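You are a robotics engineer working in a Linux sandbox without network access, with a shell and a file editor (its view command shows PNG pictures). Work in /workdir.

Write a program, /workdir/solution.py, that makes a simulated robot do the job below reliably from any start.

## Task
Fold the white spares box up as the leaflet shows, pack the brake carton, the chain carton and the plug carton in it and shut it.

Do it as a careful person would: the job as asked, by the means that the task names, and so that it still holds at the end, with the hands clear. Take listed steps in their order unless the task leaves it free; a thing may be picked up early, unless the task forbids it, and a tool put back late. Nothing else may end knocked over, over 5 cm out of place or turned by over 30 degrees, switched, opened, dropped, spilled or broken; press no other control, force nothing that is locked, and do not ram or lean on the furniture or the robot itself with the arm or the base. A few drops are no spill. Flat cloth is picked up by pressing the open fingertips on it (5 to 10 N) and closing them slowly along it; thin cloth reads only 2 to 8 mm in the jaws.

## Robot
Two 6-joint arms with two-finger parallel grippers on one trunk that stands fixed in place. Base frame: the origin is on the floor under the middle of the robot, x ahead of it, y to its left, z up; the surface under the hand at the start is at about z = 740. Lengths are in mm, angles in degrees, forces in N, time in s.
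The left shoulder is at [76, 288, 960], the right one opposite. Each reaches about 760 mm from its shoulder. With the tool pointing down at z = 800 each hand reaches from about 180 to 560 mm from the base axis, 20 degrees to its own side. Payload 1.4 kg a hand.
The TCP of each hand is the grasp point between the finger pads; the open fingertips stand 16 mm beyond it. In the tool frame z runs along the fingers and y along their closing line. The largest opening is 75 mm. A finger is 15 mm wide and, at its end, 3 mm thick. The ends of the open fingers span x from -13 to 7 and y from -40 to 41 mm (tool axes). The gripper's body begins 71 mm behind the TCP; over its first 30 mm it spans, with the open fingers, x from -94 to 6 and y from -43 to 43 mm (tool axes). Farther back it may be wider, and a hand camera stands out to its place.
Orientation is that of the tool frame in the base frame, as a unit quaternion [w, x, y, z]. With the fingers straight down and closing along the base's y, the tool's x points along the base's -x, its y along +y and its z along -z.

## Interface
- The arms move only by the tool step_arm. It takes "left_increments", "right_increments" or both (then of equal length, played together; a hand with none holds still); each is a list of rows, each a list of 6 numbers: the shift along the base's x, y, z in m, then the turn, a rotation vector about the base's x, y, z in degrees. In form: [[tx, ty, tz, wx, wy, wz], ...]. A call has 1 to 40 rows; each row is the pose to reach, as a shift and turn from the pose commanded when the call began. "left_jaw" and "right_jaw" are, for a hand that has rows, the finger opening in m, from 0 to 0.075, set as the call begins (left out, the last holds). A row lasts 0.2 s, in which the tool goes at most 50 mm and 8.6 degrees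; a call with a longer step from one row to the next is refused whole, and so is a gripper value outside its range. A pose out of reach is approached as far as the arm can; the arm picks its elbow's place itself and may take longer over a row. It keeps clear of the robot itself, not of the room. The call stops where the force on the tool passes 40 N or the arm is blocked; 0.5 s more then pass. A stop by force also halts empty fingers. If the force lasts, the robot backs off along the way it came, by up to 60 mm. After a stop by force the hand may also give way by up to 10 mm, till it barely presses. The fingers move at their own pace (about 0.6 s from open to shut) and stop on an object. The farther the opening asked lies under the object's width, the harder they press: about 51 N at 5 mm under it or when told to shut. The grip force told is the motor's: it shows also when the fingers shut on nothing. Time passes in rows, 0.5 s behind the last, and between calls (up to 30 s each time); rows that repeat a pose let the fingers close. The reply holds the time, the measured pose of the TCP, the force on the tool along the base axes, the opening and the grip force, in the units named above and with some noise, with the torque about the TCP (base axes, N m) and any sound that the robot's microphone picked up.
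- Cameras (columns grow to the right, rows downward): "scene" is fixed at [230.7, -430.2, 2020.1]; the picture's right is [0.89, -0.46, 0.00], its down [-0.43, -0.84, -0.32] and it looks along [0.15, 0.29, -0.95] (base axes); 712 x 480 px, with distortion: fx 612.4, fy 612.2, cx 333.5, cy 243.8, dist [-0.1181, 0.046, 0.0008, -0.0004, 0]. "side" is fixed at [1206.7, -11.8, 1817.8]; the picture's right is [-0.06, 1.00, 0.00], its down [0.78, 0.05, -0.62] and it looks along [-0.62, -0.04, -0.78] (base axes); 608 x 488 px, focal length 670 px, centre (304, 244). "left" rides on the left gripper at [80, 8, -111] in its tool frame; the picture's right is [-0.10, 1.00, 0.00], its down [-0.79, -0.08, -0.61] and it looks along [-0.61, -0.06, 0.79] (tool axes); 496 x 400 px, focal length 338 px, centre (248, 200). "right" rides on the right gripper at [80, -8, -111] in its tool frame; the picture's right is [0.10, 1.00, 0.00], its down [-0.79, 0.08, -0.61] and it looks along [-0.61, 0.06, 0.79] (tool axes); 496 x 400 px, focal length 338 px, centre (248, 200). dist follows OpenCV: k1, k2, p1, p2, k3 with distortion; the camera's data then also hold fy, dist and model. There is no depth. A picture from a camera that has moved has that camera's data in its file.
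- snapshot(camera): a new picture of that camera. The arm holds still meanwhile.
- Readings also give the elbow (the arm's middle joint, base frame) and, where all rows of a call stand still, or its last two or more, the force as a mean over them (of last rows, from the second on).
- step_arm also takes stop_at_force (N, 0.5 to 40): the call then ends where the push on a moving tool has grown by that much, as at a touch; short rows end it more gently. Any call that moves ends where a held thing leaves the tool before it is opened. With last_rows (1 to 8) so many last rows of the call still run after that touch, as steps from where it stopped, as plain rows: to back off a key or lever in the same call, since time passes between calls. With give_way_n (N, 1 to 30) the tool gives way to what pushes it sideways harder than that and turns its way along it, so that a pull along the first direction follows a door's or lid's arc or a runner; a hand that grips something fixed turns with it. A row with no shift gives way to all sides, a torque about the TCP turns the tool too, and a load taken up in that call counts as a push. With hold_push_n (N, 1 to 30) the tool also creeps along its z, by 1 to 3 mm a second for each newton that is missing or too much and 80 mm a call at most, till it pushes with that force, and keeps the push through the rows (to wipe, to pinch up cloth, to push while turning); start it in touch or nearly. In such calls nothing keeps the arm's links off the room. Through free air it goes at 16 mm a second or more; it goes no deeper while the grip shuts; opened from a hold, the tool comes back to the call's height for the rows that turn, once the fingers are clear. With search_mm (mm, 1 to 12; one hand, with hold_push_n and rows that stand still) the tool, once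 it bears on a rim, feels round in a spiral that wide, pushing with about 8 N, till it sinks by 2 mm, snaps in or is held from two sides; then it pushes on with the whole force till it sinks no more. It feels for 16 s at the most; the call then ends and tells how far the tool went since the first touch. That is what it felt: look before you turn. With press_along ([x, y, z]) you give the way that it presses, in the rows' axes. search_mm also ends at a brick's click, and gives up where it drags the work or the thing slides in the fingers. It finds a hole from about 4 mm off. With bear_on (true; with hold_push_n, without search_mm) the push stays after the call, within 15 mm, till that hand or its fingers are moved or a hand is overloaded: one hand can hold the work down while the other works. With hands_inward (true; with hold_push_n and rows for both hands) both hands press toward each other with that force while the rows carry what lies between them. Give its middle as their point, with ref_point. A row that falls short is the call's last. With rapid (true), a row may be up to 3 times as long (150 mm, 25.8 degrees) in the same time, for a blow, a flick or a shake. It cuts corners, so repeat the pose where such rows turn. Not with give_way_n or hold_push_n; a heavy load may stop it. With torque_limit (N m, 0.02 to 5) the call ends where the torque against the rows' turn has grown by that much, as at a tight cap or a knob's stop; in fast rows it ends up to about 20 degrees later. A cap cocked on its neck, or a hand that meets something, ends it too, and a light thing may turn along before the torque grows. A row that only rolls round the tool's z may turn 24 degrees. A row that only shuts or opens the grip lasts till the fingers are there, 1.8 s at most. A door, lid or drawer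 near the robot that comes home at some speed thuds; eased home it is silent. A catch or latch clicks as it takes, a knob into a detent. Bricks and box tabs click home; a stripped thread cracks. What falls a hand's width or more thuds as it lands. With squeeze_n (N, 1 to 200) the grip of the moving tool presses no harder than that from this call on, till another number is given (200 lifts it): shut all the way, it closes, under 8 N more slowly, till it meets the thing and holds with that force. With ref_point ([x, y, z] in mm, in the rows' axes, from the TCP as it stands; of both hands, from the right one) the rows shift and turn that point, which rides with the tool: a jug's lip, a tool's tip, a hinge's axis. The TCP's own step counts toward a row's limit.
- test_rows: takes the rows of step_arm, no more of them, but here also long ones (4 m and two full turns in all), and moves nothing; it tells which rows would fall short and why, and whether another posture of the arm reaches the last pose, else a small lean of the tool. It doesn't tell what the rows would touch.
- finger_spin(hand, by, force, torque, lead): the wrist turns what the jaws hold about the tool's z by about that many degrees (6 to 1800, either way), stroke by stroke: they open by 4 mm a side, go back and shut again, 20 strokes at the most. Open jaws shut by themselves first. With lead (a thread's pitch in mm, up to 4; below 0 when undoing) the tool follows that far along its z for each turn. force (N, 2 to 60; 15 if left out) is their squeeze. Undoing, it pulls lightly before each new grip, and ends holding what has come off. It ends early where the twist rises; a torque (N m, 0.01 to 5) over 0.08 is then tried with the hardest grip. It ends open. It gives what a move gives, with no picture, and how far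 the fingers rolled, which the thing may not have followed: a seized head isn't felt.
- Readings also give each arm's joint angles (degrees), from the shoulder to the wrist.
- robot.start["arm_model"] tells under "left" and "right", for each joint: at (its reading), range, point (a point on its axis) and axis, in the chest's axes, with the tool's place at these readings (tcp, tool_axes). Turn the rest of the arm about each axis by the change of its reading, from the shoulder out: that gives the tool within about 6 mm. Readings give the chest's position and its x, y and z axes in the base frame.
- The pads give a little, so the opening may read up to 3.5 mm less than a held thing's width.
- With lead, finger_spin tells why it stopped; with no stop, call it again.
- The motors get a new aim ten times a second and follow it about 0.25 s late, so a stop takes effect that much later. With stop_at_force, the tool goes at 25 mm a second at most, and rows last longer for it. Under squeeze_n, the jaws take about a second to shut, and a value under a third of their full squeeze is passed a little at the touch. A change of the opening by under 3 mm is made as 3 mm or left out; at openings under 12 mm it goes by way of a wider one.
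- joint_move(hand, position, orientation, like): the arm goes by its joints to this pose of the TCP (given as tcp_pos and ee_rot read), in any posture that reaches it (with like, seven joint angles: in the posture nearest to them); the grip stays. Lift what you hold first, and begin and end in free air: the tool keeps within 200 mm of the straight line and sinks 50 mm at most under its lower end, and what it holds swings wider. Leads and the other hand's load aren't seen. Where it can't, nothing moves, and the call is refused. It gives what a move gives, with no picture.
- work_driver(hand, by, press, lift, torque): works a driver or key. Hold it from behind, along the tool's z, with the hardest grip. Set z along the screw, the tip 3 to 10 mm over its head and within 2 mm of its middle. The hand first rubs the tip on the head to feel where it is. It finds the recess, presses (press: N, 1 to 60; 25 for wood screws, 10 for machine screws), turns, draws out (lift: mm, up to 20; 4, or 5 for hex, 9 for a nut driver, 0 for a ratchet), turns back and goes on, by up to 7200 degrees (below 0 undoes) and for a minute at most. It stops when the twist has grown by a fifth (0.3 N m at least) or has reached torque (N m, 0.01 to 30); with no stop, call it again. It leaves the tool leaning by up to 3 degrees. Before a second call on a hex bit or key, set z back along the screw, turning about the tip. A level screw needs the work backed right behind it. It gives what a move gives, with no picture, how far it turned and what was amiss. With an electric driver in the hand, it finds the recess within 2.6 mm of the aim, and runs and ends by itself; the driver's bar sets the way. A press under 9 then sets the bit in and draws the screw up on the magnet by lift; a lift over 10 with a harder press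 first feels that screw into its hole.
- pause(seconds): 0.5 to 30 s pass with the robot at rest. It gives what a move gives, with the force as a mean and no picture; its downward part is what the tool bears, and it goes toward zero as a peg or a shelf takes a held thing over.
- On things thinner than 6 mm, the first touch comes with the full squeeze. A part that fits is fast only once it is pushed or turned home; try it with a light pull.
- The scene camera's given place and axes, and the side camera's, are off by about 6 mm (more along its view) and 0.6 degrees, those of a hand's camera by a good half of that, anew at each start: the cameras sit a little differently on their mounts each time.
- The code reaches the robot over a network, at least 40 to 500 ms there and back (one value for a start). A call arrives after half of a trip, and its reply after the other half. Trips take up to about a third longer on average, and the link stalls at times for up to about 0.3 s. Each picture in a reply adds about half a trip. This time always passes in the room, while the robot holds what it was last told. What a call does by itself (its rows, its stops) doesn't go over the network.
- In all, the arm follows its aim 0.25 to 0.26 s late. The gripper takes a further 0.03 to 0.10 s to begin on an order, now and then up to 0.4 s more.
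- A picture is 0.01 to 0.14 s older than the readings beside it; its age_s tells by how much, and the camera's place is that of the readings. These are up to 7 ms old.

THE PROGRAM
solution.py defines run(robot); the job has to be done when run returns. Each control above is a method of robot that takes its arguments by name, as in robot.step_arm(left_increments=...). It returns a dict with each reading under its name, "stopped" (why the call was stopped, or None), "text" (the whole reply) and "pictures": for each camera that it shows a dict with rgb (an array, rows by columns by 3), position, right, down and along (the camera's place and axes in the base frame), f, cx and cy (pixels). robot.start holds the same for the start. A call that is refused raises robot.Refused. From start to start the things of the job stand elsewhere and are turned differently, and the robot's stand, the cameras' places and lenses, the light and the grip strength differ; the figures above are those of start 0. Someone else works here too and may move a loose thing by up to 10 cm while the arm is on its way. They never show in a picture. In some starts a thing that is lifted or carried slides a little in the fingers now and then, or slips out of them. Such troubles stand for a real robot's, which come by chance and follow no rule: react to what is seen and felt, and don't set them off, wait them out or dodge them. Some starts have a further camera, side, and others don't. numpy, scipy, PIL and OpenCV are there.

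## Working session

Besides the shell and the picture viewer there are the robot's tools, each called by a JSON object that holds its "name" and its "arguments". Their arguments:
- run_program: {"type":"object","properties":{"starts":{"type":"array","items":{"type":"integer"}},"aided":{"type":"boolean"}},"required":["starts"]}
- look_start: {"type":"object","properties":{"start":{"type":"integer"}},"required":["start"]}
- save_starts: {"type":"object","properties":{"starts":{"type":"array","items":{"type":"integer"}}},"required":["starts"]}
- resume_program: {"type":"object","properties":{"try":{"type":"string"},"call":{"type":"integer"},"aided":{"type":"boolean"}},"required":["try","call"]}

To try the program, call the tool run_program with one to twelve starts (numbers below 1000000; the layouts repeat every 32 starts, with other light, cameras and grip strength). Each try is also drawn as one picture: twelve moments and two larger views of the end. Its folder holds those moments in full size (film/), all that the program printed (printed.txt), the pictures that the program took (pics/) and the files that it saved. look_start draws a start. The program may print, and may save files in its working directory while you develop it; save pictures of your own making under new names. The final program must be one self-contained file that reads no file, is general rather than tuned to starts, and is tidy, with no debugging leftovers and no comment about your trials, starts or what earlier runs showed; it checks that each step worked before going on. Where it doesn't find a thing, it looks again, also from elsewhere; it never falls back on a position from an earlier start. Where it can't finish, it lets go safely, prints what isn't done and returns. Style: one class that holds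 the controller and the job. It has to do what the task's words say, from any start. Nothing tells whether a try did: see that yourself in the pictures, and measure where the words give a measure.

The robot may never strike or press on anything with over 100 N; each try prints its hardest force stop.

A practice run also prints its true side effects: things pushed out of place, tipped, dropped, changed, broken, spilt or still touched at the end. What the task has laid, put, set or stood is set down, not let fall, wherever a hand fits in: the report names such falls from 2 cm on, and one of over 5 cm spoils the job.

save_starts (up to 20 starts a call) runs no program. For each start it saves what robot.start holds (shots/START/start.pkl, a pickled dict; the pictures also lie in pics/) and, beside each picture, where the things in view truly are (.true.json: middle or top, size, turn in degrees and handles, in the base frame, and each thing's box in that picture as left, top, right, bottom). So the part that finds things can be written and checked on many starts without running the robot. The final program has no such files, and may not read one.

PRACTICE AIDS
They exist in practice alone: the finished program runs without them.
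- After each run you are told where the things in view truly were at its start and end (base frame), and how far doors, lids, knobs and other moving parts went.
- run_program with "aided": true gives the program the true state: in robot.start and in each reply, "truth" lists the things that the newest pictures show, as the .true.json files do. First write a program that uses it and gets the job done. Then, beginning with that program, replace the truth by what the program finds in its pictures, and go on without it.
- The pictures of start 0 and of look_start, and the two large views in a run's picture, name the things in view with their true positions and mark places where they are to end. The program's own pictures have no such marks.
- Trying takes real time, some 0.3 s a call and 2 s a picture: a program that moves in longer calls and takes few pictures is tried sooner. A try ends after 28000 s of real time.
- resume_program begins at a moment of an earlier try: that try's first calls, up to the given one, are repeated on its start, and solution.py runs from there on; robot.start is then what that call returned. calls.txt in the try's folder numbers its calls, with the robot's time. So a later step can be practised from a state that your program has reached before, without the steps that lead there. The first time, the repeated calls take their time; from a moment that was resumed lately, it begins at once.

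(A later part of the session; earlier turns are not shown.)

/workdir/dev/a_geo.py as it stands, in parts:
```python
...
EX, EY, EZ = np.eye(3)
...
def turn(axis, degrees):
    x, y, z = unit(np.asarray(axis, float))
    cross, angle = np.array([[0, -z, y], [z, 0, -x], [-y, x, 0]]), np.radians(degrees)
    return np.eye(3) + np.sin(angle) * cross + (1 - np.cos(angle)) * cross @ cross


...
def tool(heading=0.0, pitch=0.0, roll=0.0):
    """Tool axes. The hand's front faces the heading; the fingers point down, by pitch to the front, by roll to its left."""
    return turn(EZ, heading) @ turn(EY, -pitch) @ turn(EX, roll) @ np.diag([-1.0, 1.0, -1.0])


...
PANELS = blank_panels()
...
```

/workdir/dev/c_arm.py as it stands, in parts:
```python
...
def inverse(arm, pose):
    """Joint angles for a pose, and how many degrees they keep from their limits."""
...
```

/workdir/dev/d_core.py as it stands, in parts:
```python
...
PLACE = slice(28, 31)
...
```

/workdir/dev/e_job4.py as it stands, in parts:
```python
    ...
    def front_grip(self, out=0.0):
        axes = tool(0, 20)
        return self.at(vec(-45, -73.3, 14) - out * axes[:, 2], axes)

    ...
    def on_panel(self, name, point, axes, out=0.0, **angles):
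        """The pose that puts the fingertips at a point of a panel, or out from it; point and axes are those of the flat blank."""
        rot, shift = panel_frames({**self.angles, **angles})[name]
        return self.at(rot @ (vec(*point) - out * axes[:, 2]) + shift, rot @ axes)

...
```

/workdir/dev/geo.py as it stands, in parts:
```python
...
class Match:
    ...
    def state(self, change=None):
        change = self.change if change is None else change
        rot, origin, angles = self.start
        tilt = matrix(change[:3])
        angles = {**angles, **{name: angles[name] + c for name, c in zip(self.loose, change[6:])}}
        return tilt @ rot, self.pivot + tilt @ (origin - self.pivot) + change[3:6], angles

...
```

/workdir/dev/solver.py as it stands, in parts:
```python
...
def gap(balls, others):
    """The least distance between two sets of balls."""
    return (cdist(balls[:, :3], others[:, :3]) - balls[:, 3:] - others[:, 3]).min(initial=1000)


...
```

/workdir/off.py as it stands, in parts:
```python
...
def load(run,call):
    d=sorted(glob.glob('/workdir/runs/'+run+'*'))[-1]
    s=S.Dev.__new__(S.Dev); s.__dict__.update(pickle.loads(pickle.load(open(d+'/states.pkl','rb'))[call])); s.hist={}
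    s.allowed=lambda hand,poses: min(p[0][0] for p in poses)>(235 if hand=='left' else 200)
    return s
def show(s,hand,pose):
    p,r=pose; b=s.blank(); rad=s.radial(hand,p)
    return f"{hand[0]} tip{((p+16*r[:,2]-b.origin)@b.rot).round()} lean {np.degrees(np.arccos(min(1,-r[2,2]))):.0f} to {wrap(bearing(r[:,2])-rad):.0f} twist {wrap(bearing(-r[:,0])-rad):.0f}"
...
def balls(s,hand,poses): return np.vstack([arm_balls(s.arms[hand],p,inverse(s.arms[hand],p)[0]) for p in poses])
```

```bash
cd /workdir; cat dev/e_job3.py dev/e_job4.py dev/z_dev.py dev/x1.py dev/x2.py; cat mk.sh off.py
```

```text
    # ------------------------------------------------------------ the front wall

    def card(self, name, point, **angles):
        """Where a point of a panel (flat place, height over its mid-plane) is in the box frame."""
        rot, shift = panel_frames({**self.angles, **angles})[name]
        return rot @ vec(*point) + shift

    def swung(self, pose, point, axis, angle):
        """A pose turned about a line of the box frame."""
        pivot, swing = self.world(point), turn(self.blank().rot @ axis, angle)
        return pivot + swing @ (pose[0] - pivot), swing @ pose[1]

    def crease_front(self):
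        """Take the box by its right wall and tip it forward, so that the table bends the front wall up."""
        pose = self.astride('right side', 1)
        if self.pinch('left', 'right side', pose, SQUARE):
            place, rot = self.aims['left'] = self.pose('left')
            way = [self.swung((place + 2 * EZ, rot), (0, -76.5, 3), EX, angle) for angle in range(0, 61, 4)]
            while len(way) > 1 and not self.allowed('left', way):
                way.pop()
            self.move('left', *way, spin=5)
            self.call('pause', seconds=4)
            self.log(f'tipped {4 * len(way) - 4}', 'left')
            self.move('left', *way[::-1], (place, rot), spin=5)
            self.log('back', 'left')
            self.expect(15, {'front': 20})
        self.release_wall('left', 'right side', pose, SQUARE, 87)
        self.survey('left', (-60, -110), ({}, {'front': 5}))
        self.log('front')

    def front_pose(self, y, z, roll, finger):
        """The right hand across the front wall, with a place between its fingertips at (y, z)."""
        return self.at((30, y, z), tool(0, 0, roll), finger)

    def roll_front(self):
        """The inner finger pushes the front panels up and over the ears; the outer one then backs the front wall."""
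        def under(front, jaw, roll):
            edge = self.card('inner', (0, -178, -CARD / 2), front=front)[1:]
            y, z = edge + 15 * polar(-max(front, 106 - roll))[:2] - 3 * polar(roll)[:2]
            return self.front_pose(y, z, roll, jaw / 2)

        def over(top, inner, low=None):
            tip = self.card('inner', (0, -163, -CARD / 2), front=90, top=top, inner=inner)[1:]
            span = 50 * polar(38)[:2] if low is None else tip - (-79, low)
            return self.front_pose(*tip - 3 * (top < 60) * unit(span), bearing(span), np.linalg.norm(span) / 2), np.linalg.norm(span)

        front = self.angles['front']
        place, rot = under(front - 10, 0, 18)
        self.travel('right', (place + 30 * EZ, rot), height=self.clear_height(), jaw=0)
        self.settle('right', (place, rot), within=2)
        fronts = np.linspace(front, 88, 6)
        jaws, rolls = np.interp(fronts, (35, 65), (0, 50)), np.interp(fronts, (30, 70), (18, 38))
        self.steer('right', [under(*step) for step in zip(fronts, jaws, rolls)], list(jaws))
        steps = [over(*step) for step in ((20, 0), (45, 0), (68, 0), (88, 2, 24), (90, 25, 20), (90, 45, 18))]
        steps += [(self.front_pose(-80, z, 1, -jaw / 2), jaw) for z, jaw in ((16, 32), (10, 34), (7, 30))]
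        self.steer('right', *map(list, zip(*steps)))
        self.move('right', rest=2, jaw=0)
        self.log('shut', 'right')
        for squeeze in (20, 10, 7, 4):
            self.move('right', rest=3, jaw=0, squeeze_n=squeeze)
        self.move('right', rest=2, jaw=24, squeeze_n=200)
        self.aims['right'] = self.pose('right')
        self.move('right', self.front_pose(-73.5, 100, 10, 0))
        self.log('open', 'right')
        self.expect(4, {'front': 90, 'top': 80, 'inner': 100, 'left front ear': 90, 'right front ear': 90})

    def seat_front(self):
        """Press on the rolled wall with both fingertips till its tabs click home."""
        def top(z):
            return self.leaning('right', *self.at(vec(0, -70.5, z), tool(90)), 10)

        self.travel('right', top(70), height=80, jaw=70)
        self.settle('right', top(70))
        self.steer('right', [top(z) for z in (62, 57, 53, 49)], most=6)
        self.press('right', -16 * EZ, 8)
        self.lift_off('right', 40)

    # ------------------------------------------------------------ the right hand holds the box by its front wall

    def front_grip(self, out=0.0):
        axes = tool(0, 20)
        return self.at(vec(-45, -73.3, 14) - out * axes[:, 2], axes)

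    def hold(self):
        self.travel('right', self.front_grip(60), height=90, jaw=36)
        self.settle('right', self.front_grip(55), within=1.5)
        self.move('right', self.front_grip(), speed=12)
        self.move('right', rest=1, jaw=0, squeeze_n=200)
        self.disturbed(3, 2)
        self.log('held', 'right')
        if not 5 < self.width('right') < 13:
            raise Unfinished('the front wall is not in the hand')

    def let_go(self):
        self.move('right', rest=1, jaw=36)
        self.move('right', self.front_grip(70), speed=20)
        self.disturbed(3, 2)
        self.travel('right', PARKED['right'], height=100)

    def shift(self, *place):
        self.slide('right', self.way_to(self.free_place(*place)))
        self.disturbed(5, 2)

    def fold_back_ears(self):
        for name, place, style, view in (('right back ear', (410, 185, 30), (-1, (-90, 90), 15, -25), (60, 120)),
                                         ('left back ear', (440, 175, -28), (1, (-25, 100), 0, -20), (-80, 120))):
            self.shift(*place)
            self.fold_ear('left', name, style, view)
            self.park('left')

    def raise_back(self):
        """Take the box by its left wall and stand it on its back, so that the table bends the back wall up."""
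        pose = self.astride('left side', 1, 28)
        self.survey('left', (-80, 40))
        if self.pinch('left', 'left side', pose, 0):
            place, rot = self.aims['left'] = self.pose('left')
            way = [self.swung((place + 2 * EZ, rot), (0, 76.5, 3), EX, -angle) for angle in range(0, 93, 4)]
            while len(way) > 1 and not (self.reaches('left', way[-1]) and self.allowed('left', way)):
                way.pop()
            self.move('left', *way, spin=5)
            self.call('pause', seconds=5)
            self.log(f'tipped {4 * len(way) - 4}', 'left')
            self.move('left', *way[::-1], (place, rot), spin=5)
            self.log('back', 'left')
            self.expect(15, {'back': 50})
        self.move('left', rest=1, jaw=40)
        self.move('left', pose(0, 110), jaw=40)
        self.disturbed(6, 3)
        self.survey('left', (-120, 40), ({}, {'back': 25}))

    # ------------------------------------------------------------ the wings and the flap

    def on_panel(self, name, point, axes, out=0.0, **angles):
        """The pose that puts the fingertips at a point of a panel, or out from it; point and axes are those of the flat blank."""
        rot, shift = panel_frames({**self.angles, **angles})[name]
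        return self.at(rot @ (vec(*point) - out * axes[:, 2]) + shift, rot @ axes)

    def wing_grip(self, name, angle, out=0.0):
        """The pose of the left hand when it pinches the corner of a wing."""
        sign = PANELS[name][2][0]
        back = self.angles['back'] + (sign > 0) * np.interp(angle, (75, 120), (0, 22))
        return self.on_panel(name, (sign * 123, 229, 0), turn(EX, -90) @ tool(0, 35 if sign < 0 else 0), out, back=back, **{name: angle})

    def crease_wing(self, name):
        """Pinch a wing and turn it past square."""
        self.travel('left', self.wing_grip(name, 0, 90), height=self.clear_height(), jaw=OPEN)
        self.look('left')
        start = self.angles[name]
        self.move('left', self.wing_grip(name, start, 50), jaw=36)
        self.settle('left', self.wing_grip(name, start, 50), within=1.5)
        self.move('left', self.wing_grip(name, start), speed=12)
        self.move('left', rest=1, jaw=0, squeeze_n=200)
        self.log('wing held', 'left')
        self.move('left', *(self.wing_grip(name, angle) for angle in np.linspace(start, 122, 10)))
        self.call('pause', seconds=4)
        self.log('wing over', 'left')
        self.move('left', *(self.wing_grip(name, angle) for angle in np.linspace(122, 75, 5)))
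        self.move('left', rest=1, jaw=24)
        self.move('left', self.wing_grip(name, 75, 100), speed=20)
        self.expect(12, {name: 72})
        self.expect(6, {'back': self.angles['back']})
        self.log('wing creased')

    def hem_wing(self, name):
        """With one finger behind the lid, push a wing on with the other and squeeze it nearly flat."""
        def astride(x, height, jaw, out=0.0):
            return self.on_panel('lid', (sign * x, 229, height - jaw / 2), turn(EX, -90) @ tool(0, 30 if sign < 0 else 0), out)

        sign = PANELS[name][2][0]
        self.move('left', astride(124, 22, 36, 90), jaw=OPEN)
        self.look('left')
        self.move('left', astride(124, 22, 36, 50), jaw=36)
        self.settle('left', astride(124, 22, 36, 50), within=1.5)
        self.move('left', astride(124, 22, 36), speed=12)
        self.log('hem start', 'left')
        steps = ((105, 22, 34), (90, 23, 30), (75, 25, 28), (62, 24, 27), (54, 13, 15))
        self.steer('left', [astride(*step) for step in steps], [step[2] for step in steps], most=8)
        self.call('pause', seconds=4)
        self.log('hemmed', 'left')
        self.move('left', astride(60, 26, 36), astride(110, 26, 40), speed=12, jaw=40)
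        self.move('left', astride(110, 26, 40, 100), speed=20)
        self.expect(10, {name: 93})
        self.log('hem done')

    def crease_flap(self):
        def grip(angle, back, out=0.0):
            return self.on_panel('flap', (0, 286, 0), turn(EX, -90) @ tool(0), out, flap=angle, back=back)

        self.move('left', grip(0, self.angles['back'], 70), jaw=OPEN)
        self.look('left')
        back = self.angles['back']
        self.move('left', grip(0, back, 40), jaw=36)
        self.settle('left', grip(0, back, 40), within=1.5)
        self.move('left', grip(0, back), speed=12)
        self.move('left', rest=1, jaw=0, squeeze_n=200)
        self.log('flap held', 'left')
        way = [grip(*step) for step in np.linspace((0, back), (108, 27), 10)]
        self.move('left', *way)
        self.call('pause', seconds=4)
        self.log('flap over', 'left')
        self.move('left', grip(62, back))
        self.move('left', rest=1, jaw=30)
        self.move('left', grip(62, back, 50), speed=20)
        self.expect(12, {'flap': 60})
        self.log('flap creased')
    def report(self, hand, view, fit):
        pass


import pickle,base64,traceback
RESUME=None
np.set_printoptions(precision=1,suppress=True,linewidth=200)
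SH={'left front ear':'lfe','right front ear':'rfe','left back ear':'lbe','right back ear':'rbe','left side':'ls','right side':'rs','front wall':'fw','wall top':'wt','inner wall':'iw','back wall':'bw','lid':'lid','left lid wing':'lw','right lid wing':'rw','lid flap':'flap'}
MY={'lfe':'left front ear','rfe':'right front ear','lbe':'left back ear','rbe':'right back ear','ls':'left side','rs':'right side','fw':'front','wt':'top','iw':'inner','bw':'back','lid':'lid','lw':'left wing','rw':'right wing','flap':'flap'}
def overlay(view,blank):
    im=view.rgb[...,::-1].astype(np.uint8).copy(); im[view.blind>0]//=2
    for u,v in card_edges(view)[0]: im[int(round(v))%im.shape[0],int(round(u))%im.shape[1]]=(0,200,0)
    if blank is not None:
        for u,v in visible_rims(view,blank)[2]: cv2.circle(im,(int(round(u)),int(round(v))),1,(0,0,255),-1)
    return im
class Dev(BoxFolder):
    verbose=True
    def __init__(s,robot):
        s.T={}; s.ang={}; s.shown={}; s.n=0; s.calls=0; s.hist={}; s.note(robot.start)
        if RESUME is None: super().__init__(robot)
        else:
            s.strain={}; s.__dict__.update(pickle.loads(base64.b64decode(RESUME))); s.robot=robot; s.reply={**s.reply,**robot.start}; [a.limits.__setitem__(2,ELBOW) for a in s.arms.values()]; s.note(robot.start)
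    def keep(s):
        s.hist[s.calls]=pickle.dumps({k:(v if k!='reply' else {a:b for a,b in v.items() if a not in('pictures','truth')}) for k,v in s.__dict__.items() if k not in('robot','hist')})
    def finish(s):
        s.keep(); pickle.dump(s.hist,open('states.pkl','wb'))
    def note(s,r):
        for t in r.get('truth',[]) or []:
            s.T[t['name']]=t; n=t['name'].replace('white spares box ','')
            if n in SH: s.ang[SH[n]]=t['now']
    def call(s,control,**a):
        s.keep(); r=super().call(control,**a); s.note(r); s.calls+=1
        x=[l for l in r['text'].split('\n') if l and not l.startswith(('clock','left_','right_','chest','left joints','right joints','truth','stops so far'))]
        if x and control not in('snapshot','test_rows'): print(f'   #{s.calls}',' | '.join(l.replace('the force on the tool changed by as much as was asked','touch').replace("; the commanded pose now lies on the row's line, as far along as the tool got",'').replace('out of reach, approached as far as the arm can','SHORT')[:120] for l in x))
        return r
    def truth_box(s):
        b=s.T['white spares box']; return vec(*b['centre'][:2],b['yaw'])
    def changed(s):
        o=' '.join(f'{k}={v:.0f}' for k,v in s.ang.items() if abs(v-s.shown.get(k,0))>0.9)
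        for k,v in s.ang.items():
            if abs(v-s.shown.get(k,0))>0.9: s.shown[k]=v
        if 'white spares box' in s.T:
            b=(*s.truth_box().astype(int).tolist(),s.T['white spares box']['tilt'])
            if b!=s.shown.get('box'): s.shown['box']=b; o+=f' box{b}'
        return o
    def log(s,tag,*hands,finger=0):
        o=f"[{s.reply['clock']:.0f} #{s.calls}] {tag}:"
        for h in hands: o+=f" {h[0]} tip{s.tip(h,finger if h==hands[0] else 0)} F{(s.force(h)@s.blank().rot).round().astype(int)} w{s.width(h):.0f}"
        print(o,s.changed())
    def report(s,hand,view,fit):
        s.n+=1; s.last=(fit.found,round(fit.share,2)) if fit else None; pickle.dump((view.rgb.astype(np.uint8),{k:v for k,v in view.__dict__.items() if k!='rgb'},s.state.copy(),dict(s.angles),dict(s.doubts),dict(s.ang)),open(f'view{s.calls:03d}.pkl','wb')); cv2.imwrite(f'look{s.calls:03d}.png',cv2.rotate(overlay(view,fit and fit.blank),cv2.ROTATE_180))
    def look(s,hand,guesses=({},)):
        before=s.state[PLACE].copy(); a0=dict(s.angles); fit=super().look(hand,guesses)
        if fit is None: print(f'   #{s.calls} look {hand[0]} FAILED',s.last); return fit
        if s.verbose: print(f'   #{s.calls} look {hand[0]} {fit.found}/{fit.share:.2f} moved{s.state[PLACE]-before}',' '.join(f"{k}={s.angles[m]:.0f}±{s.doubts[m]:.0f}({s.ang.get(k,-1):.0f})" for k,m in MY.items() if abs(s.angles[m]-a0[m])>3 or abs(s.angles[m]-s.ang.get(k,s.angles[m]))>4))
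        return fit
def run(robot):
    s=Dev(robot)
    try: job(s)
    except Exception: print(traceback.format_exc()[-900:])
    s.finish()
def job(s):
    L='left'
    s.move('right',PARKED['right'])
    s.state[PLACE]=s.truth_box(); s.verbose=False
    b=s.T['spares board']; s.board=SimpleNamespace(centre=vec(*b['centre']),yaw=b['yaw'])
    s.study(L)
    s.fold_sides(); s.log('sides')
    s.fold_front_ears()
    s.crease_front()
    s.pin('left',(-30,40),20,-125,0)
    s.survey('right',(40,-170))
    s.crease_inner()
def job(s):
    s.verbose=True
    s.park('left'); s.hold()
    s.shift(430,160,0)
    s.crease_wing('left wing'); s.hem_wing('left wing'); s.call('snapshot',camera='side'); s.log('left')
    s.park('left'); s.shift(425,185,35)
    s.crease_wing('right wing'); s.hem_wing('right wing'); s.call('snapshot',camera='side'); s.log('right')
    s.crease_flap(); s.call('snapshot',camera='side'); s.log('flap')
#!/bin/bash
# ./mk.sh xN.py [RUN CALL] -> solution.py (dev build, optionally with the state after that call)
cd /workdir/dev; cat a_geo.py b_pic.py c_arm.py d_core.py e_job*.py z_dev.py $1 > ../solution.py
if [ -n "$2" ]; then python3 - "$2" "$3" >> ../solution.py <<'P'
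import sys,glob,pickle,base64
d=sorted(glob.glob('/workdir/runs/'+sys.argv[1]+'*'))[-1]
print('RESUME=%r'%base64.b64encode(pickle.load(open(d+'/states.pkl','rb'))[int(sys.argv[2])]))
P
fi
python3 -m py_compile ../solution.py
import pickle,sys,glob,numpy as np
sys.path.insert(0,'/workdir'); import solution as S
from solution import *
def load(run,call):
    d=sorted(glob.glob('/workdir/runs/'+run+'*'))[-1]
    s=S.Dev.__new__(S.Dev); s.__dict__.update(pickle.loads(pickle.load(open(d+'/states.pkl','rb'))[call])); s.hist={}
    s.allowed=lambda hand,poses: min(p[0][0] for p in poses)>(235 if hand=='left' else 200)
    return s
def show(s,hand,pose):
    p,r=pose; b=s.blank(); rad=s.radial(hand,p)
    return f"{hand[0]} tip{((p+16*r[:,2]-b.origin)@b.rot).round()} lean {np.degrees(np.arccos(min(1,-r[2,2]))):.0f} to {wrap(bearing(r[:,2])-rad):.0f} twist {wrap(bearing(-r[:,0])-rad):.0f}"
exec(open('/workdir/dev/solver.py').read())
def balls(s,hand,poses): return np.vstack([arm_balls(s.arms[hand],p,inverse(s.arms[hand],p)[0]) for p in poses])
```

```bash
cd /workdir; cat dev/solver.py dev/c_arm.py; cat /tmp/t.py; cat runs/071*/printed.txt | tail -45
```

```text
from scipy.spatial.distance import cdist
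# Balls that enclose a shut hand: middle in tool axes, radius.
HAND_BALLS = np.array([(0, 0, 10, 7), (-5, 0, -5, 14), (-15, 0, -22, 22), (-27, 0, -42, 33), (-42, 0, -64, 48), (-45, 0, -100, 58),
                       (80, 0, -111, 32), (30, 0, -130, 30), (-45, 0, -160, 50)], float)


def hand_balls(pose):
    return np.c_[pose[0] + HAND_BALLS[:, :3] @ pose[1].T, HAND_BALLS[:, 3]]


def arm_balls(arm, pose, joints):
    points = forward(arm, joints)[2]
    links = np.vstack([np.linspace(points[2], points[3], 5), points[4:]])
    return np.vstack([hand_balls(pose), np.c_[links, np.full(len(links), 48)]])


def gap(balls, others):
    """The least distance between two sets of balls."""
    return (cdist(balls[:, :3], others[:, :3]) - balls[:, 3:] - others[:, 3]).min(initial=1000)


def best_pin(self, hand, spots, others):
    """The cost and the pose at which a hand best pins the card at one of the spots, clear of the other arm's balls."""
    arm, blank, card = self.arms[hand], self.blank(), card_points(self.angles)
    card = card[card[:, 2] > 8]
    card = np.c_[blank.origin + card @ blank.rot.T, np.zeros(len(card))]
    choices = []
    for spot in spots:
        tip = blank.origin + blank.rot @ vec(*spot, CARD)
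        radial = self.radial(hand, tip)
        for lean, toward in [(0, 0)] + [(lean, toward) for lean in (15, 28, 38) for toward in range(0, 360, 45)]:
            for twist in (-90, -45, 0, 45, 90):
                rot = turn(polar(radial + toward - 90), lean) @ tool(radial + twist)
                pose = tip - TIP * rot[:, 2], rot
                own = 0.4 * lean + 0.03 * abs(twist) + 4 * max(0.0, 10 - gap(hand_balls(pose), card))
                choices.append((own + 2 * max(0.0, 50 - gap(hand_balls(pose), others)), own, pose))
    best = np.inf, None
    for least, own, pose in sorted(choices, key=lambda choice: choice[0])[:400]:
        if least >= best[0]:
            break
        joints, miss = inverse(arm, pose); miss = 9 - miss
        cost = own + 2 * max(0.0, 50 - gap(arm_balls(arm, pose, joints), others))
        if miss < 1 and cost < best[0] and self.allowed(hand, [(pose[0] - 15 * EZ, pose[1])]):
            best = cost, pose
    return best

# ---------------------------------------------------------------- the arms

JOINTS = [0, 1, 3, 4, 5, 6]
STIFFNESS = vec(300, 300, 300, 20, 20, 20) * 1000
ELBOW = (24, 143)
TIP = 16.0
SHOULDER, UPPER_ARM, FOREARM, WRIST_LINK, WRIST_POINT = vec(20, 40.9), 264.0, vec(245, 60), 74.0, vec(-44, 0, -166.3)
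# What sets a hand off its readings: six joint offsets (degrees), the give of five joints (degrees per N m), a shift (mm).
ERROR_SPREAD = vec(0.5, 0.5, 0.5, 4, 4, 4, 0.3, 0.3, 1, 1, 1, 3.5, 3.5, 1.5)


def arm_of(start, hand):
    model = start['arm_model'][hand]
    chest, axes = vec(*start['chest position']), np.array(start['chest axes'], float)
    limits = np.array(model['range'], float)[JOINTS]
    limits[2] = ELBOW
    return SimpleNamespace(home=vec(*model['at'])[JOINTS], limits=limits,
                           points=chest + np.array(model['point'])[JOINTS] @ axes, axes=unit(np.array(model['axis'])[JOINTS] @ axes),
                           tcp=chest + vec(*model['tcp']) @ axes,
                           rot=Rotation.from_matrix((np.array(model['tool_axes']) @ axes).T).as_matrix())


def forward(arm, joints):
    """The tool's place and axes, and the points and axes of the joints."""
    rot, shift, points, axes = np.eye(3), np.zeros(3), [], []
    for point, axis, angle in zip(arm.points, arm.axes, joints - arm.home):
        points.append(rot @ point + shift)
        axes.append(rot @ axis)
        rot = rot @ turn(axis, angle)
        shift = points[-1] - rot @ point
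    return rot @ arm.tcp + shift, rot @ arm.rot, np.array(points), np.array(axes)


def inverse(arm, pose):
    """Joint angles for a pose, and how many degrees they keep from their limits."""
    wrist = pose[0] + pose[1] @ WRIST_POINT - arm.points[0]
    heading, sense = bearing(wrist), np.sign(arm.axes[0, 2])
    wrist, rot = wrist @ turn(EZ, heading), turn(EZ, -heading) @ pose[1]
    dip = bearing((rot[0, 2], -rot[2, 2]))
    out, up = wrist[::2] - SHOULDER - WRIST_LINK * polar(-dip)[:2]
    upper, fore = UPPER_ARM, np.linalg.norm(FOREARM)
    bend = np.degrees(np.arccos(np.clip((out ** 2 + up ** 2 - upper ** 2 - fore ** 2) / (2 * upper * fore), -1, 1)))
    shoulder = bearing((up, out)) - bearing(upper * EX + fore * polar(bend))
    elbow = bend + bearing(FOREARM)
    sideways = np.degrees(np.arcsin(np.clip(rot[1, 2], -1, 1)))
    front = -rot[:, 0] @ turn(EY, dip) @ turn(EZ, sideways)
    joints = vec(sense * heading, shoulder, elbow, wrap(dip + 90 - shoulder - elbow), 90 - sense * sideways, -sense * bearing(front[:0:-1]))
    return np.clip(joints, *arm.limits.T), min((joints - arm.limits[:, 0]).min(), (arm.limits[:, 1] - joints).min())


def give(arm, joints, force):
    """How far the soft joints let the fingertips yield to a force."""
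    place, rot, points, axes = forward(arm, joints)
    levers = np.cross(axes, place + TIP * rot[:, 2] - points)
    return levers.T @ (levers @ force / STIFFNESS)


def hand_error(arm, joints, errors):
    """The shift and the rotation that take the read pose of a hand to its true pose."""
    def bent(angles):
        place, rot, points, axes = forward(arm, angles)
        masses = [(0.6, points[1:3].mean(0), 1), (0.8, points[2:4].mean(0), 2), (0.45, points[3], 2), (0.4, points[4], 3),
                  (0.4, points[5], 4), (0.7, (points[5] + place) / 2, 5)]
        load = vec(*(sum(mass * (centre - points[i]) for mass, centre, link in masses if link >= i) @ np.cross(axes[i], EZ)
                     for i in range(1, 6))) * 0.00981
        true_place, true_rot, _, _ = forward(arm, angles + errors[:6] + np.r_[0, errors[6:11] * load])
        return true_place - place, true_rot @ rot.T

    shift, rot = bent(joints)
    return shift - bent(arm.home)[0] + errors[11:], rot


from off import *
import itertools
s=load('070',357); L='left'; R='right'; s.state[:28]=0
def mg(h,p): return inverse(s.arms[h],p)[1]
def hem(n,x,h,jaw,out=0):
    sign=PANELS[n][2][0]; return s.on_panel('lid',(sign*x,229,h-jaw/2),turn(EX,-90)@tool(0,30 if sign<0 else 0),out)
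def flap(a,b,out=0): return s.on_panel('flap',(0,286,0),turn(EX,-90)@tool(0),out,flap=a,back=b)
def steps(b):
    for n in ('left wing','right wing'):
        yield n,lambda:[s.wing_grip(n,0,60)]+[s.wing_grip(n,a) for a in (0,40,80,125)]+[s.wing_grip(n,75,60)]
        yield 'hem',lambda:[hem(n,124,22,36,60),hem(n,124,22,36),hem(n,54,13,15)]
    yield 'flap',lambda:[flap(0,b,40),flap(0,b),flap(50,b),flap(108,25)]
corners=np.array([(98,-78,0),(-98,-78,0)],float)
for back in (33,):
  for tag,f in steps(back):
    s.angles['back']=back; res=[]
    for x,yaw in itertools.product(range(280,470,20),range(-45,46,10)):
      for extra in (0,25):
        y=62+extra-(corners@turn(EZ,yaw).T)[:,1].min()
        s.state[PLACE]=x,y,yaw; P=f(); ms=[round(mg(L,p)) for p in P]; m=min(ms); near=min(p[0][0] for p in P)
        if m<-8 or near<230: continue
        h=s.front_grip(); mh=mg(R,h)
        if mh<3: continue
        g=gap(balls(s,L,P),balls(s,R,[h])); res.append((min(m,mh,g/2+5),x,round(y),yaw,ms,round(mh),round(g),round(near)))
    res.sort(reverse=True); print(tag,len(res)); [print('    %.0f'%r[0],r[1:]) for r in res[:4]]
[596 #362] held: r tip[-44.7 -73.4  11. ] F[1 3 1] w8 iw=99 box(420, 163, -14, 0)
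[600 #365] carried [430. 160.   0.]: r tip[-43.6 -71.8  13.8] F[-2 -3  0] w8  box(432, 155, 0, 1)
   #367 look l 71/0.74 moved[ 2.4 -8.6 -2.8] 
   #371 stopped in row 5 (left hand): the force on the tool passed its limit at 54 N (the readings are from after the stop) (han
[609 #372] wing held: l tip[-153.9  221.2   74.9] F[1 9 5] w0 bw=32 box(431, 154, 0, 0)
   #373 stopped in row 3 (left hand): the force on the tool passed its limit at 56 N (the readings are from after the stop) (han
[615 #374] wing over: l tip[-159.6  220.3   67.7] F[-2  3  5] w0  box(430, 154, 0, 0)
[623 #377] wing creased: wt=83 iw=98 bw=34 lw=1 box(434, 153, -1, 1)
   #379 look l FAILED (np.int64(48), np.float64(0.53))
[630 #383] hem start: l tip[-125.   198.5   91. ] F[ 2  4 -1] w36  box(433, 153, 0, 1)
[631 #384] steer: l tip[-104.4  210.5   77.8] F[-2 -2 -1] w36 
[632 #385] steer: l tip[-89.9 205.6  82.4] F[-2 -1  1] w30 
[634 #386] steer: l tip[-74.8 205.9  86.4] F[-2 -3  1] w30  box(432, 153, 0, 1)
[635 #387] steer: l tip[-63.1 203.1  84.5] F[-2  2  1] w26  box(436, 149, -2, 1)
[636 #388] steer: l tip[-55.7 202.3  85.8] F[-4 -2  2] w14 bw=36 flap=-1 box(438, 148, -2, 1)
[640 #389] hemmed: l tip[-55.3 198.2  91.8] F[-4 -1  2] w14  box(438, 147, -2, 1)
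[644 #391] hem done: bw=34 box(436, 149, -1, 1)
[644 #392] left: 
[652 #395] carried [425. 185.  35.]: r tip[-41.9 -67.   15.9] F[3 0 0] w8  box(418, 185, 38, 1)
   #397 look l FAILED None
[660 #402] wing held: l tip[124.4 202.9  86.3] F[-1  1  1] w2 rbe=85 lid=-5 rw=2 box(419, 185, 38, 1)
[669 #404] wing over: l tip[ 76.7 139.7 139.2] F[ 2  0 -1] w2 bw=52 rbe=86 lbe=88 lid=2 rw=120 box(421, 188, 36, 1)
[674 #407] wing creased: bw=34 rbe=84 lbe=86 lid=-1 rw=68 box(419, 186, 37, 1)
   #409 look l 31/0.79 moved[2.1 3.9 1.4] lw=93±10(1) rw=68±3(68)
[681 #412] hem start: l tip[127.3 203.1  94.3] F[1 0 1] w36 
[682 #413] steer: l tip[106.  209.4  75.9] F[ 3  2 -2] w36 rw=74 box(419, 185, 38, 1)
[684 #414] steer: l tip[ 92.6 205.1  83.4] F[ 4  2 -2] w30 rw=88 box(417, 185, 39, 1)
[685 #415] steer: l tip[ 81.  204.5  84.7] F[ 5  2 -1] w30 bw=35 rw=94 box(416, 182, 40, 1)
[686 #416] steer: l tip[ 70.9 204.7  84.5] F[7 3 1] w27 rw=96 box(414, 180, 42, 1)
[687 #417] steer: l tip[ 63.3 204.4  86.5] F[9 3 0] w15 bw=34 rw=98 box(412, 178, 43, 1)
[692 #418] hemmed: l tip[ 59.8 199.8  92.8] F[4 1 0] w14 bw=30 box(409, 178, 44, 1)
[695 #420] hem done: rw=68 box(412, 185, 39, 1)
[695 #421] right: 
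   #423 look l 133/0.89 moved[2.8 1.6 0.7] bw=35±6(30) lw=93±10(1) rw=74±3(68)
[702 #427] flap held: l tip[  0.6 249.5 121.9] F[-2  0  1] w0  box(413, 185, 39, 1)
[711 #429] flap over: l tip[ -0.3 233.3 101.1] F[-1  1  0] w0  box(414, 185, 39, 1)
[715 #432] flap creased: 
[715 #433] flap: 
```

```bash
cd /workdir; ls runs/071*/ ; ls runs/071*/pics | tail -12; cat looks.py | head -20
```

```text
calls.txt
film
film.png
look367.png
look379.png
look397.png
look409.png
look423.png
pics
printed.txt
solution.py
states.pkl
view367.pkl
view379.pkl
view397.pkl
view409.pkl
view423.pkl
452_side.json
452_side.png
457_left.json
457_left.png
470_left.json
470_left.png
482_side.json
482_side.png
484_left.json
484_left.png
495_side.json
495_side.png
import sys,glob,cv2,numpy as np
d=sorted(glob.glob('/workdir/runs/'+(sys.argv[1] if sys.argv[1]!='last' else '')+'*'))[-1]; sc=float(sys.argv[3]) if len(sys.argv)>3 else .6
ims=[]
for n in sys.argv[2].split(','):
    f=glob.glob(f'{d}/look{int(n):03d}.png') or glob.glob(f'{d}/pics/*{int(n):03d}*.png')
    im=cv2.resize(cv2.resize(cv2.imread(f[0]),(496,400)),None,fx=sc,fy=sc,interpolation=cv2.INTER_AREA);cv2.putText(im,n,(3,16),0,0.55,(0,255,255),2);ims.append(im)
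c=min(len(ims),4)
while len(ims)%c: ims.append(0*ims[0])
cv2.imwrite('/tmp/a.png',np.vstack([np.hstack(ims[i:i+c]) for i in range(0,len(ims),c)]))
```

```bash
cd /workdir; python3 -c "
import cv2,glob,numpy as np
a=cv2.imread('runs/071_start4/pics/452_side.png'); b=cv2.imread('runs/071_start4/pics/495_side.png')
cv2.imwrite('/tmp/a.png',np.hstack([a,b]))"
```

```text
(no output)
```

View /tmp/a.png

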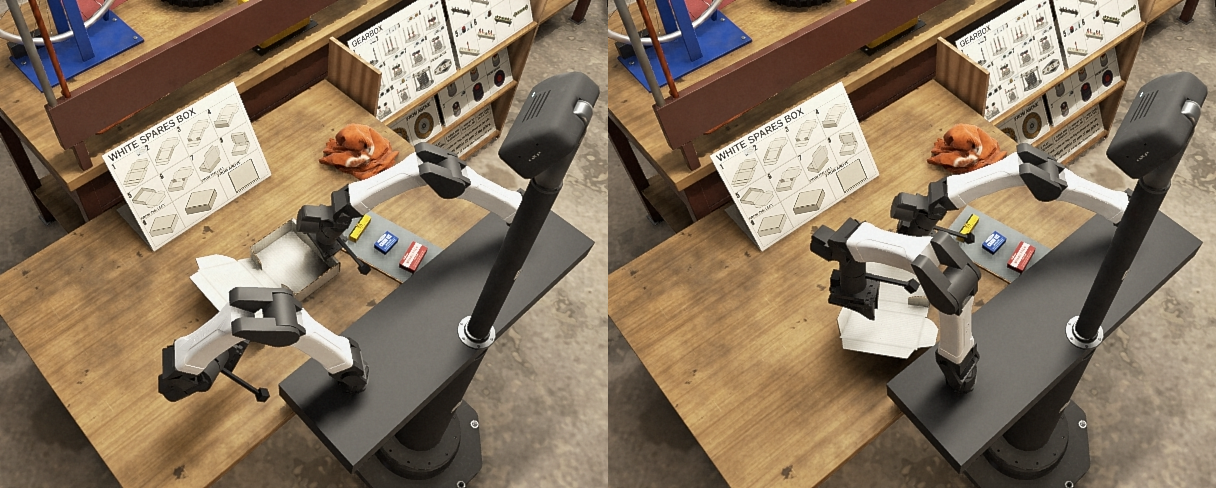

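```bash
cd /workdir
cat > /tmp/t.py <<'E'
from off import *
import itertools
s=load('070',357); L='left'; R='right'; s.state[:28]=0
def mg(h,p): return inverse(s.arms[h],p)[1]
def grip(n,th,beta,back,out=0,r=22):
    sign=PANELS[n][2][0]
    return s.on_panel(n,(sign*(92.7+r),222,0),turn(EX,-90)@tool(0,-sign*beta),out,back=back,**{n:th})
def room(B):
    plate=np.hypot(np.maximum(B[:,0]-170,0),np.hypot(np.maximum(B[:,2]-880,0),np.maximum(abs(B[:,1])-440,0)))-B[:,3]
    big=B[:,3]>25
    return min(plate.min(),(B[big,2]-B[big,3]-740).min())
corners=np.array([(98,-78,0),(-98,-78,0)],float)
e0=33
for n in ('left wing','right wing'):
  res=[]
  for x,yaw,b0,b1,t0 in itertools.product(range(320,470,20),range(-35,46,10),(10,25,40,55),(55,75),(0,15)):
        y=70-(corners@turn(EZ,yaw).T)[:,1].min()
        s.state[PLACE]=x,y,yaw
        h=s.front_grip(); mh=mg(R,h)
        if mh<5: continue
        P=[grip(n,t0,b0,e0,55),grip(n,t0,b0,e0),grip(n,60,(b0+b1)/2,e0*.7),grip(n,124,b1,0),grip(n,93,b1,0,-15),grip(n,93,b1,0,70)]
        ms=[round(mg(L,p)) for p in P]; m=min(ms); near=min(p[0][0] for p in P)
        if m<3 or near<250: continue
        B=balls(s,L,P); g=gap(B,balls(s,R,[h])); rm=room(B)
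        res.append((min(m,mh,g/2,rm,14)-(b1-b0)/10-t0/8,x,round(y),yaw,b0,b1,t0,ms,round(mh),round(g),round(rm),round(near)))
  res.sort(reverse=True); print(n,len(res)); [print('    %.0f'%r[0],r[1:]) for r in res[:8]]
E
python3 /tmp/t.py
```

```text
left wing 47
    0 (460, 156, 5, 10, 75, 0, [12, 27, 10, 7, 26, 33], 37, 153, 18, 311)
    -0 (320, 182, -25, 40, 75, 15, [5, 19, 21, 6, 39, 22], 24, 134, 12, 276)
    -1 (460, 156, 5, 10, 75, 15, [14, 30, 10, 7, 26, 33], 37, 153, 25, 313)
    -1 (440, 156, 5, 10, 75, 15, [14, 29, 7, 11, 21, 30], 44, 152, 13, 293)
    -2 (460, 156, 5, 10, 55, 0, [12, 27, 19, 3, 36, 21], 37, 197, 5, 311)
    -2 (440, 156, 5, 10, 55, 15, [14, 29, 16, 6, 32, 22], 44, 195, 5, 293)
    -2 (460, 156, 5, 25, 55, 15, [23, 15, 12, 3, 36, 21], 37, 197, 5, 296)
    -3 (460, 156, 5, 25, 75, 15, [23, 15, 4, 7, 26, 33], 37, 153, 6, 296)
right wing 0
```

```bash
cd /workdir; cat > /tmp/u.py <<'E'
exec(open('/tmp/t.py').read().split('e0=33')[0])
print(s.arms[L].limits.T)
def det(n,x,yaw,b0,b1,t0,e0=33):
    y=70-(corners@turn(EZ,yaw).T)[:,1].min(); s.state[PLACE]=x,y,yaw
    print(n,x,yaw,b0,b1,t0)
    for p in [grip(n,t0,b0,e0,55),grip(n,60,(b0+b1)/2,e0*.7),grip(n,124,b1,0),grip(n,93,b1,0,70)]:
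        j,m=inverse(s.arms[L],p); print('  ',show(s,L,p),j.round(),round(m),p[0].round(),round(room(balls(s,L,[p]))))
det('left wing',380,-25,55,75,0); det('right wing',420,35,20,70,0)
E
python3 /tmp/u.py
```

```text
[[-148.  -88.   24.  -88.    2. -118.]
 [ 173.  118.  143.   88.  178.  118.]]
left wing 380 -25 55 75 0
   l tip[-160.  225.   98.] lean 72 to -88 twist -7 [-56.  53.  88.  87.  28. -80.] 1 [322. 466. 843.] 55
   l tip[-104.  203.   76.] lean 27 to -56 twist 32 [-36.  22. 119.  29.  64.  19.] 24 [366. 414. 830.] 84
   l tip[-80. 222.  20.] lean 37 to 162 twist 55 [-19.  83.  28.  88. 101.  54.] -16 [411. 417. 773.] 27
   l tip[-88. 240.  91.] lean 15 to -148 twist 44 [-29.  49.  71.  75.  84.  36.] 13 [404. 440. 846.] 107
right wing 420 35 20 70 0
   l tip[134. 242. 109.] lean 59 to -107 twist -11 [-44.  76.  37.  88.  44. -39.] -22 [388. 478. 857.] 94
   l tip[104. 203.  76.] lean 33 to -116 twist -54 [-27.  46.  79.  74.  63. -69.] 14 [389. 424. 830.] 100
   l tip[ 80. 222.  20.] lean 39 to -20 twist -89 [-21.  16. 143. -34.  78. -78.] -17 [348. 418. 772.] 40
   l tip[ 88. 246.  89.] lean 20 to -74 twist -83 [-30.  15. 119.  41.  70. -84.] 24 [347. 446. 844.] 119
```

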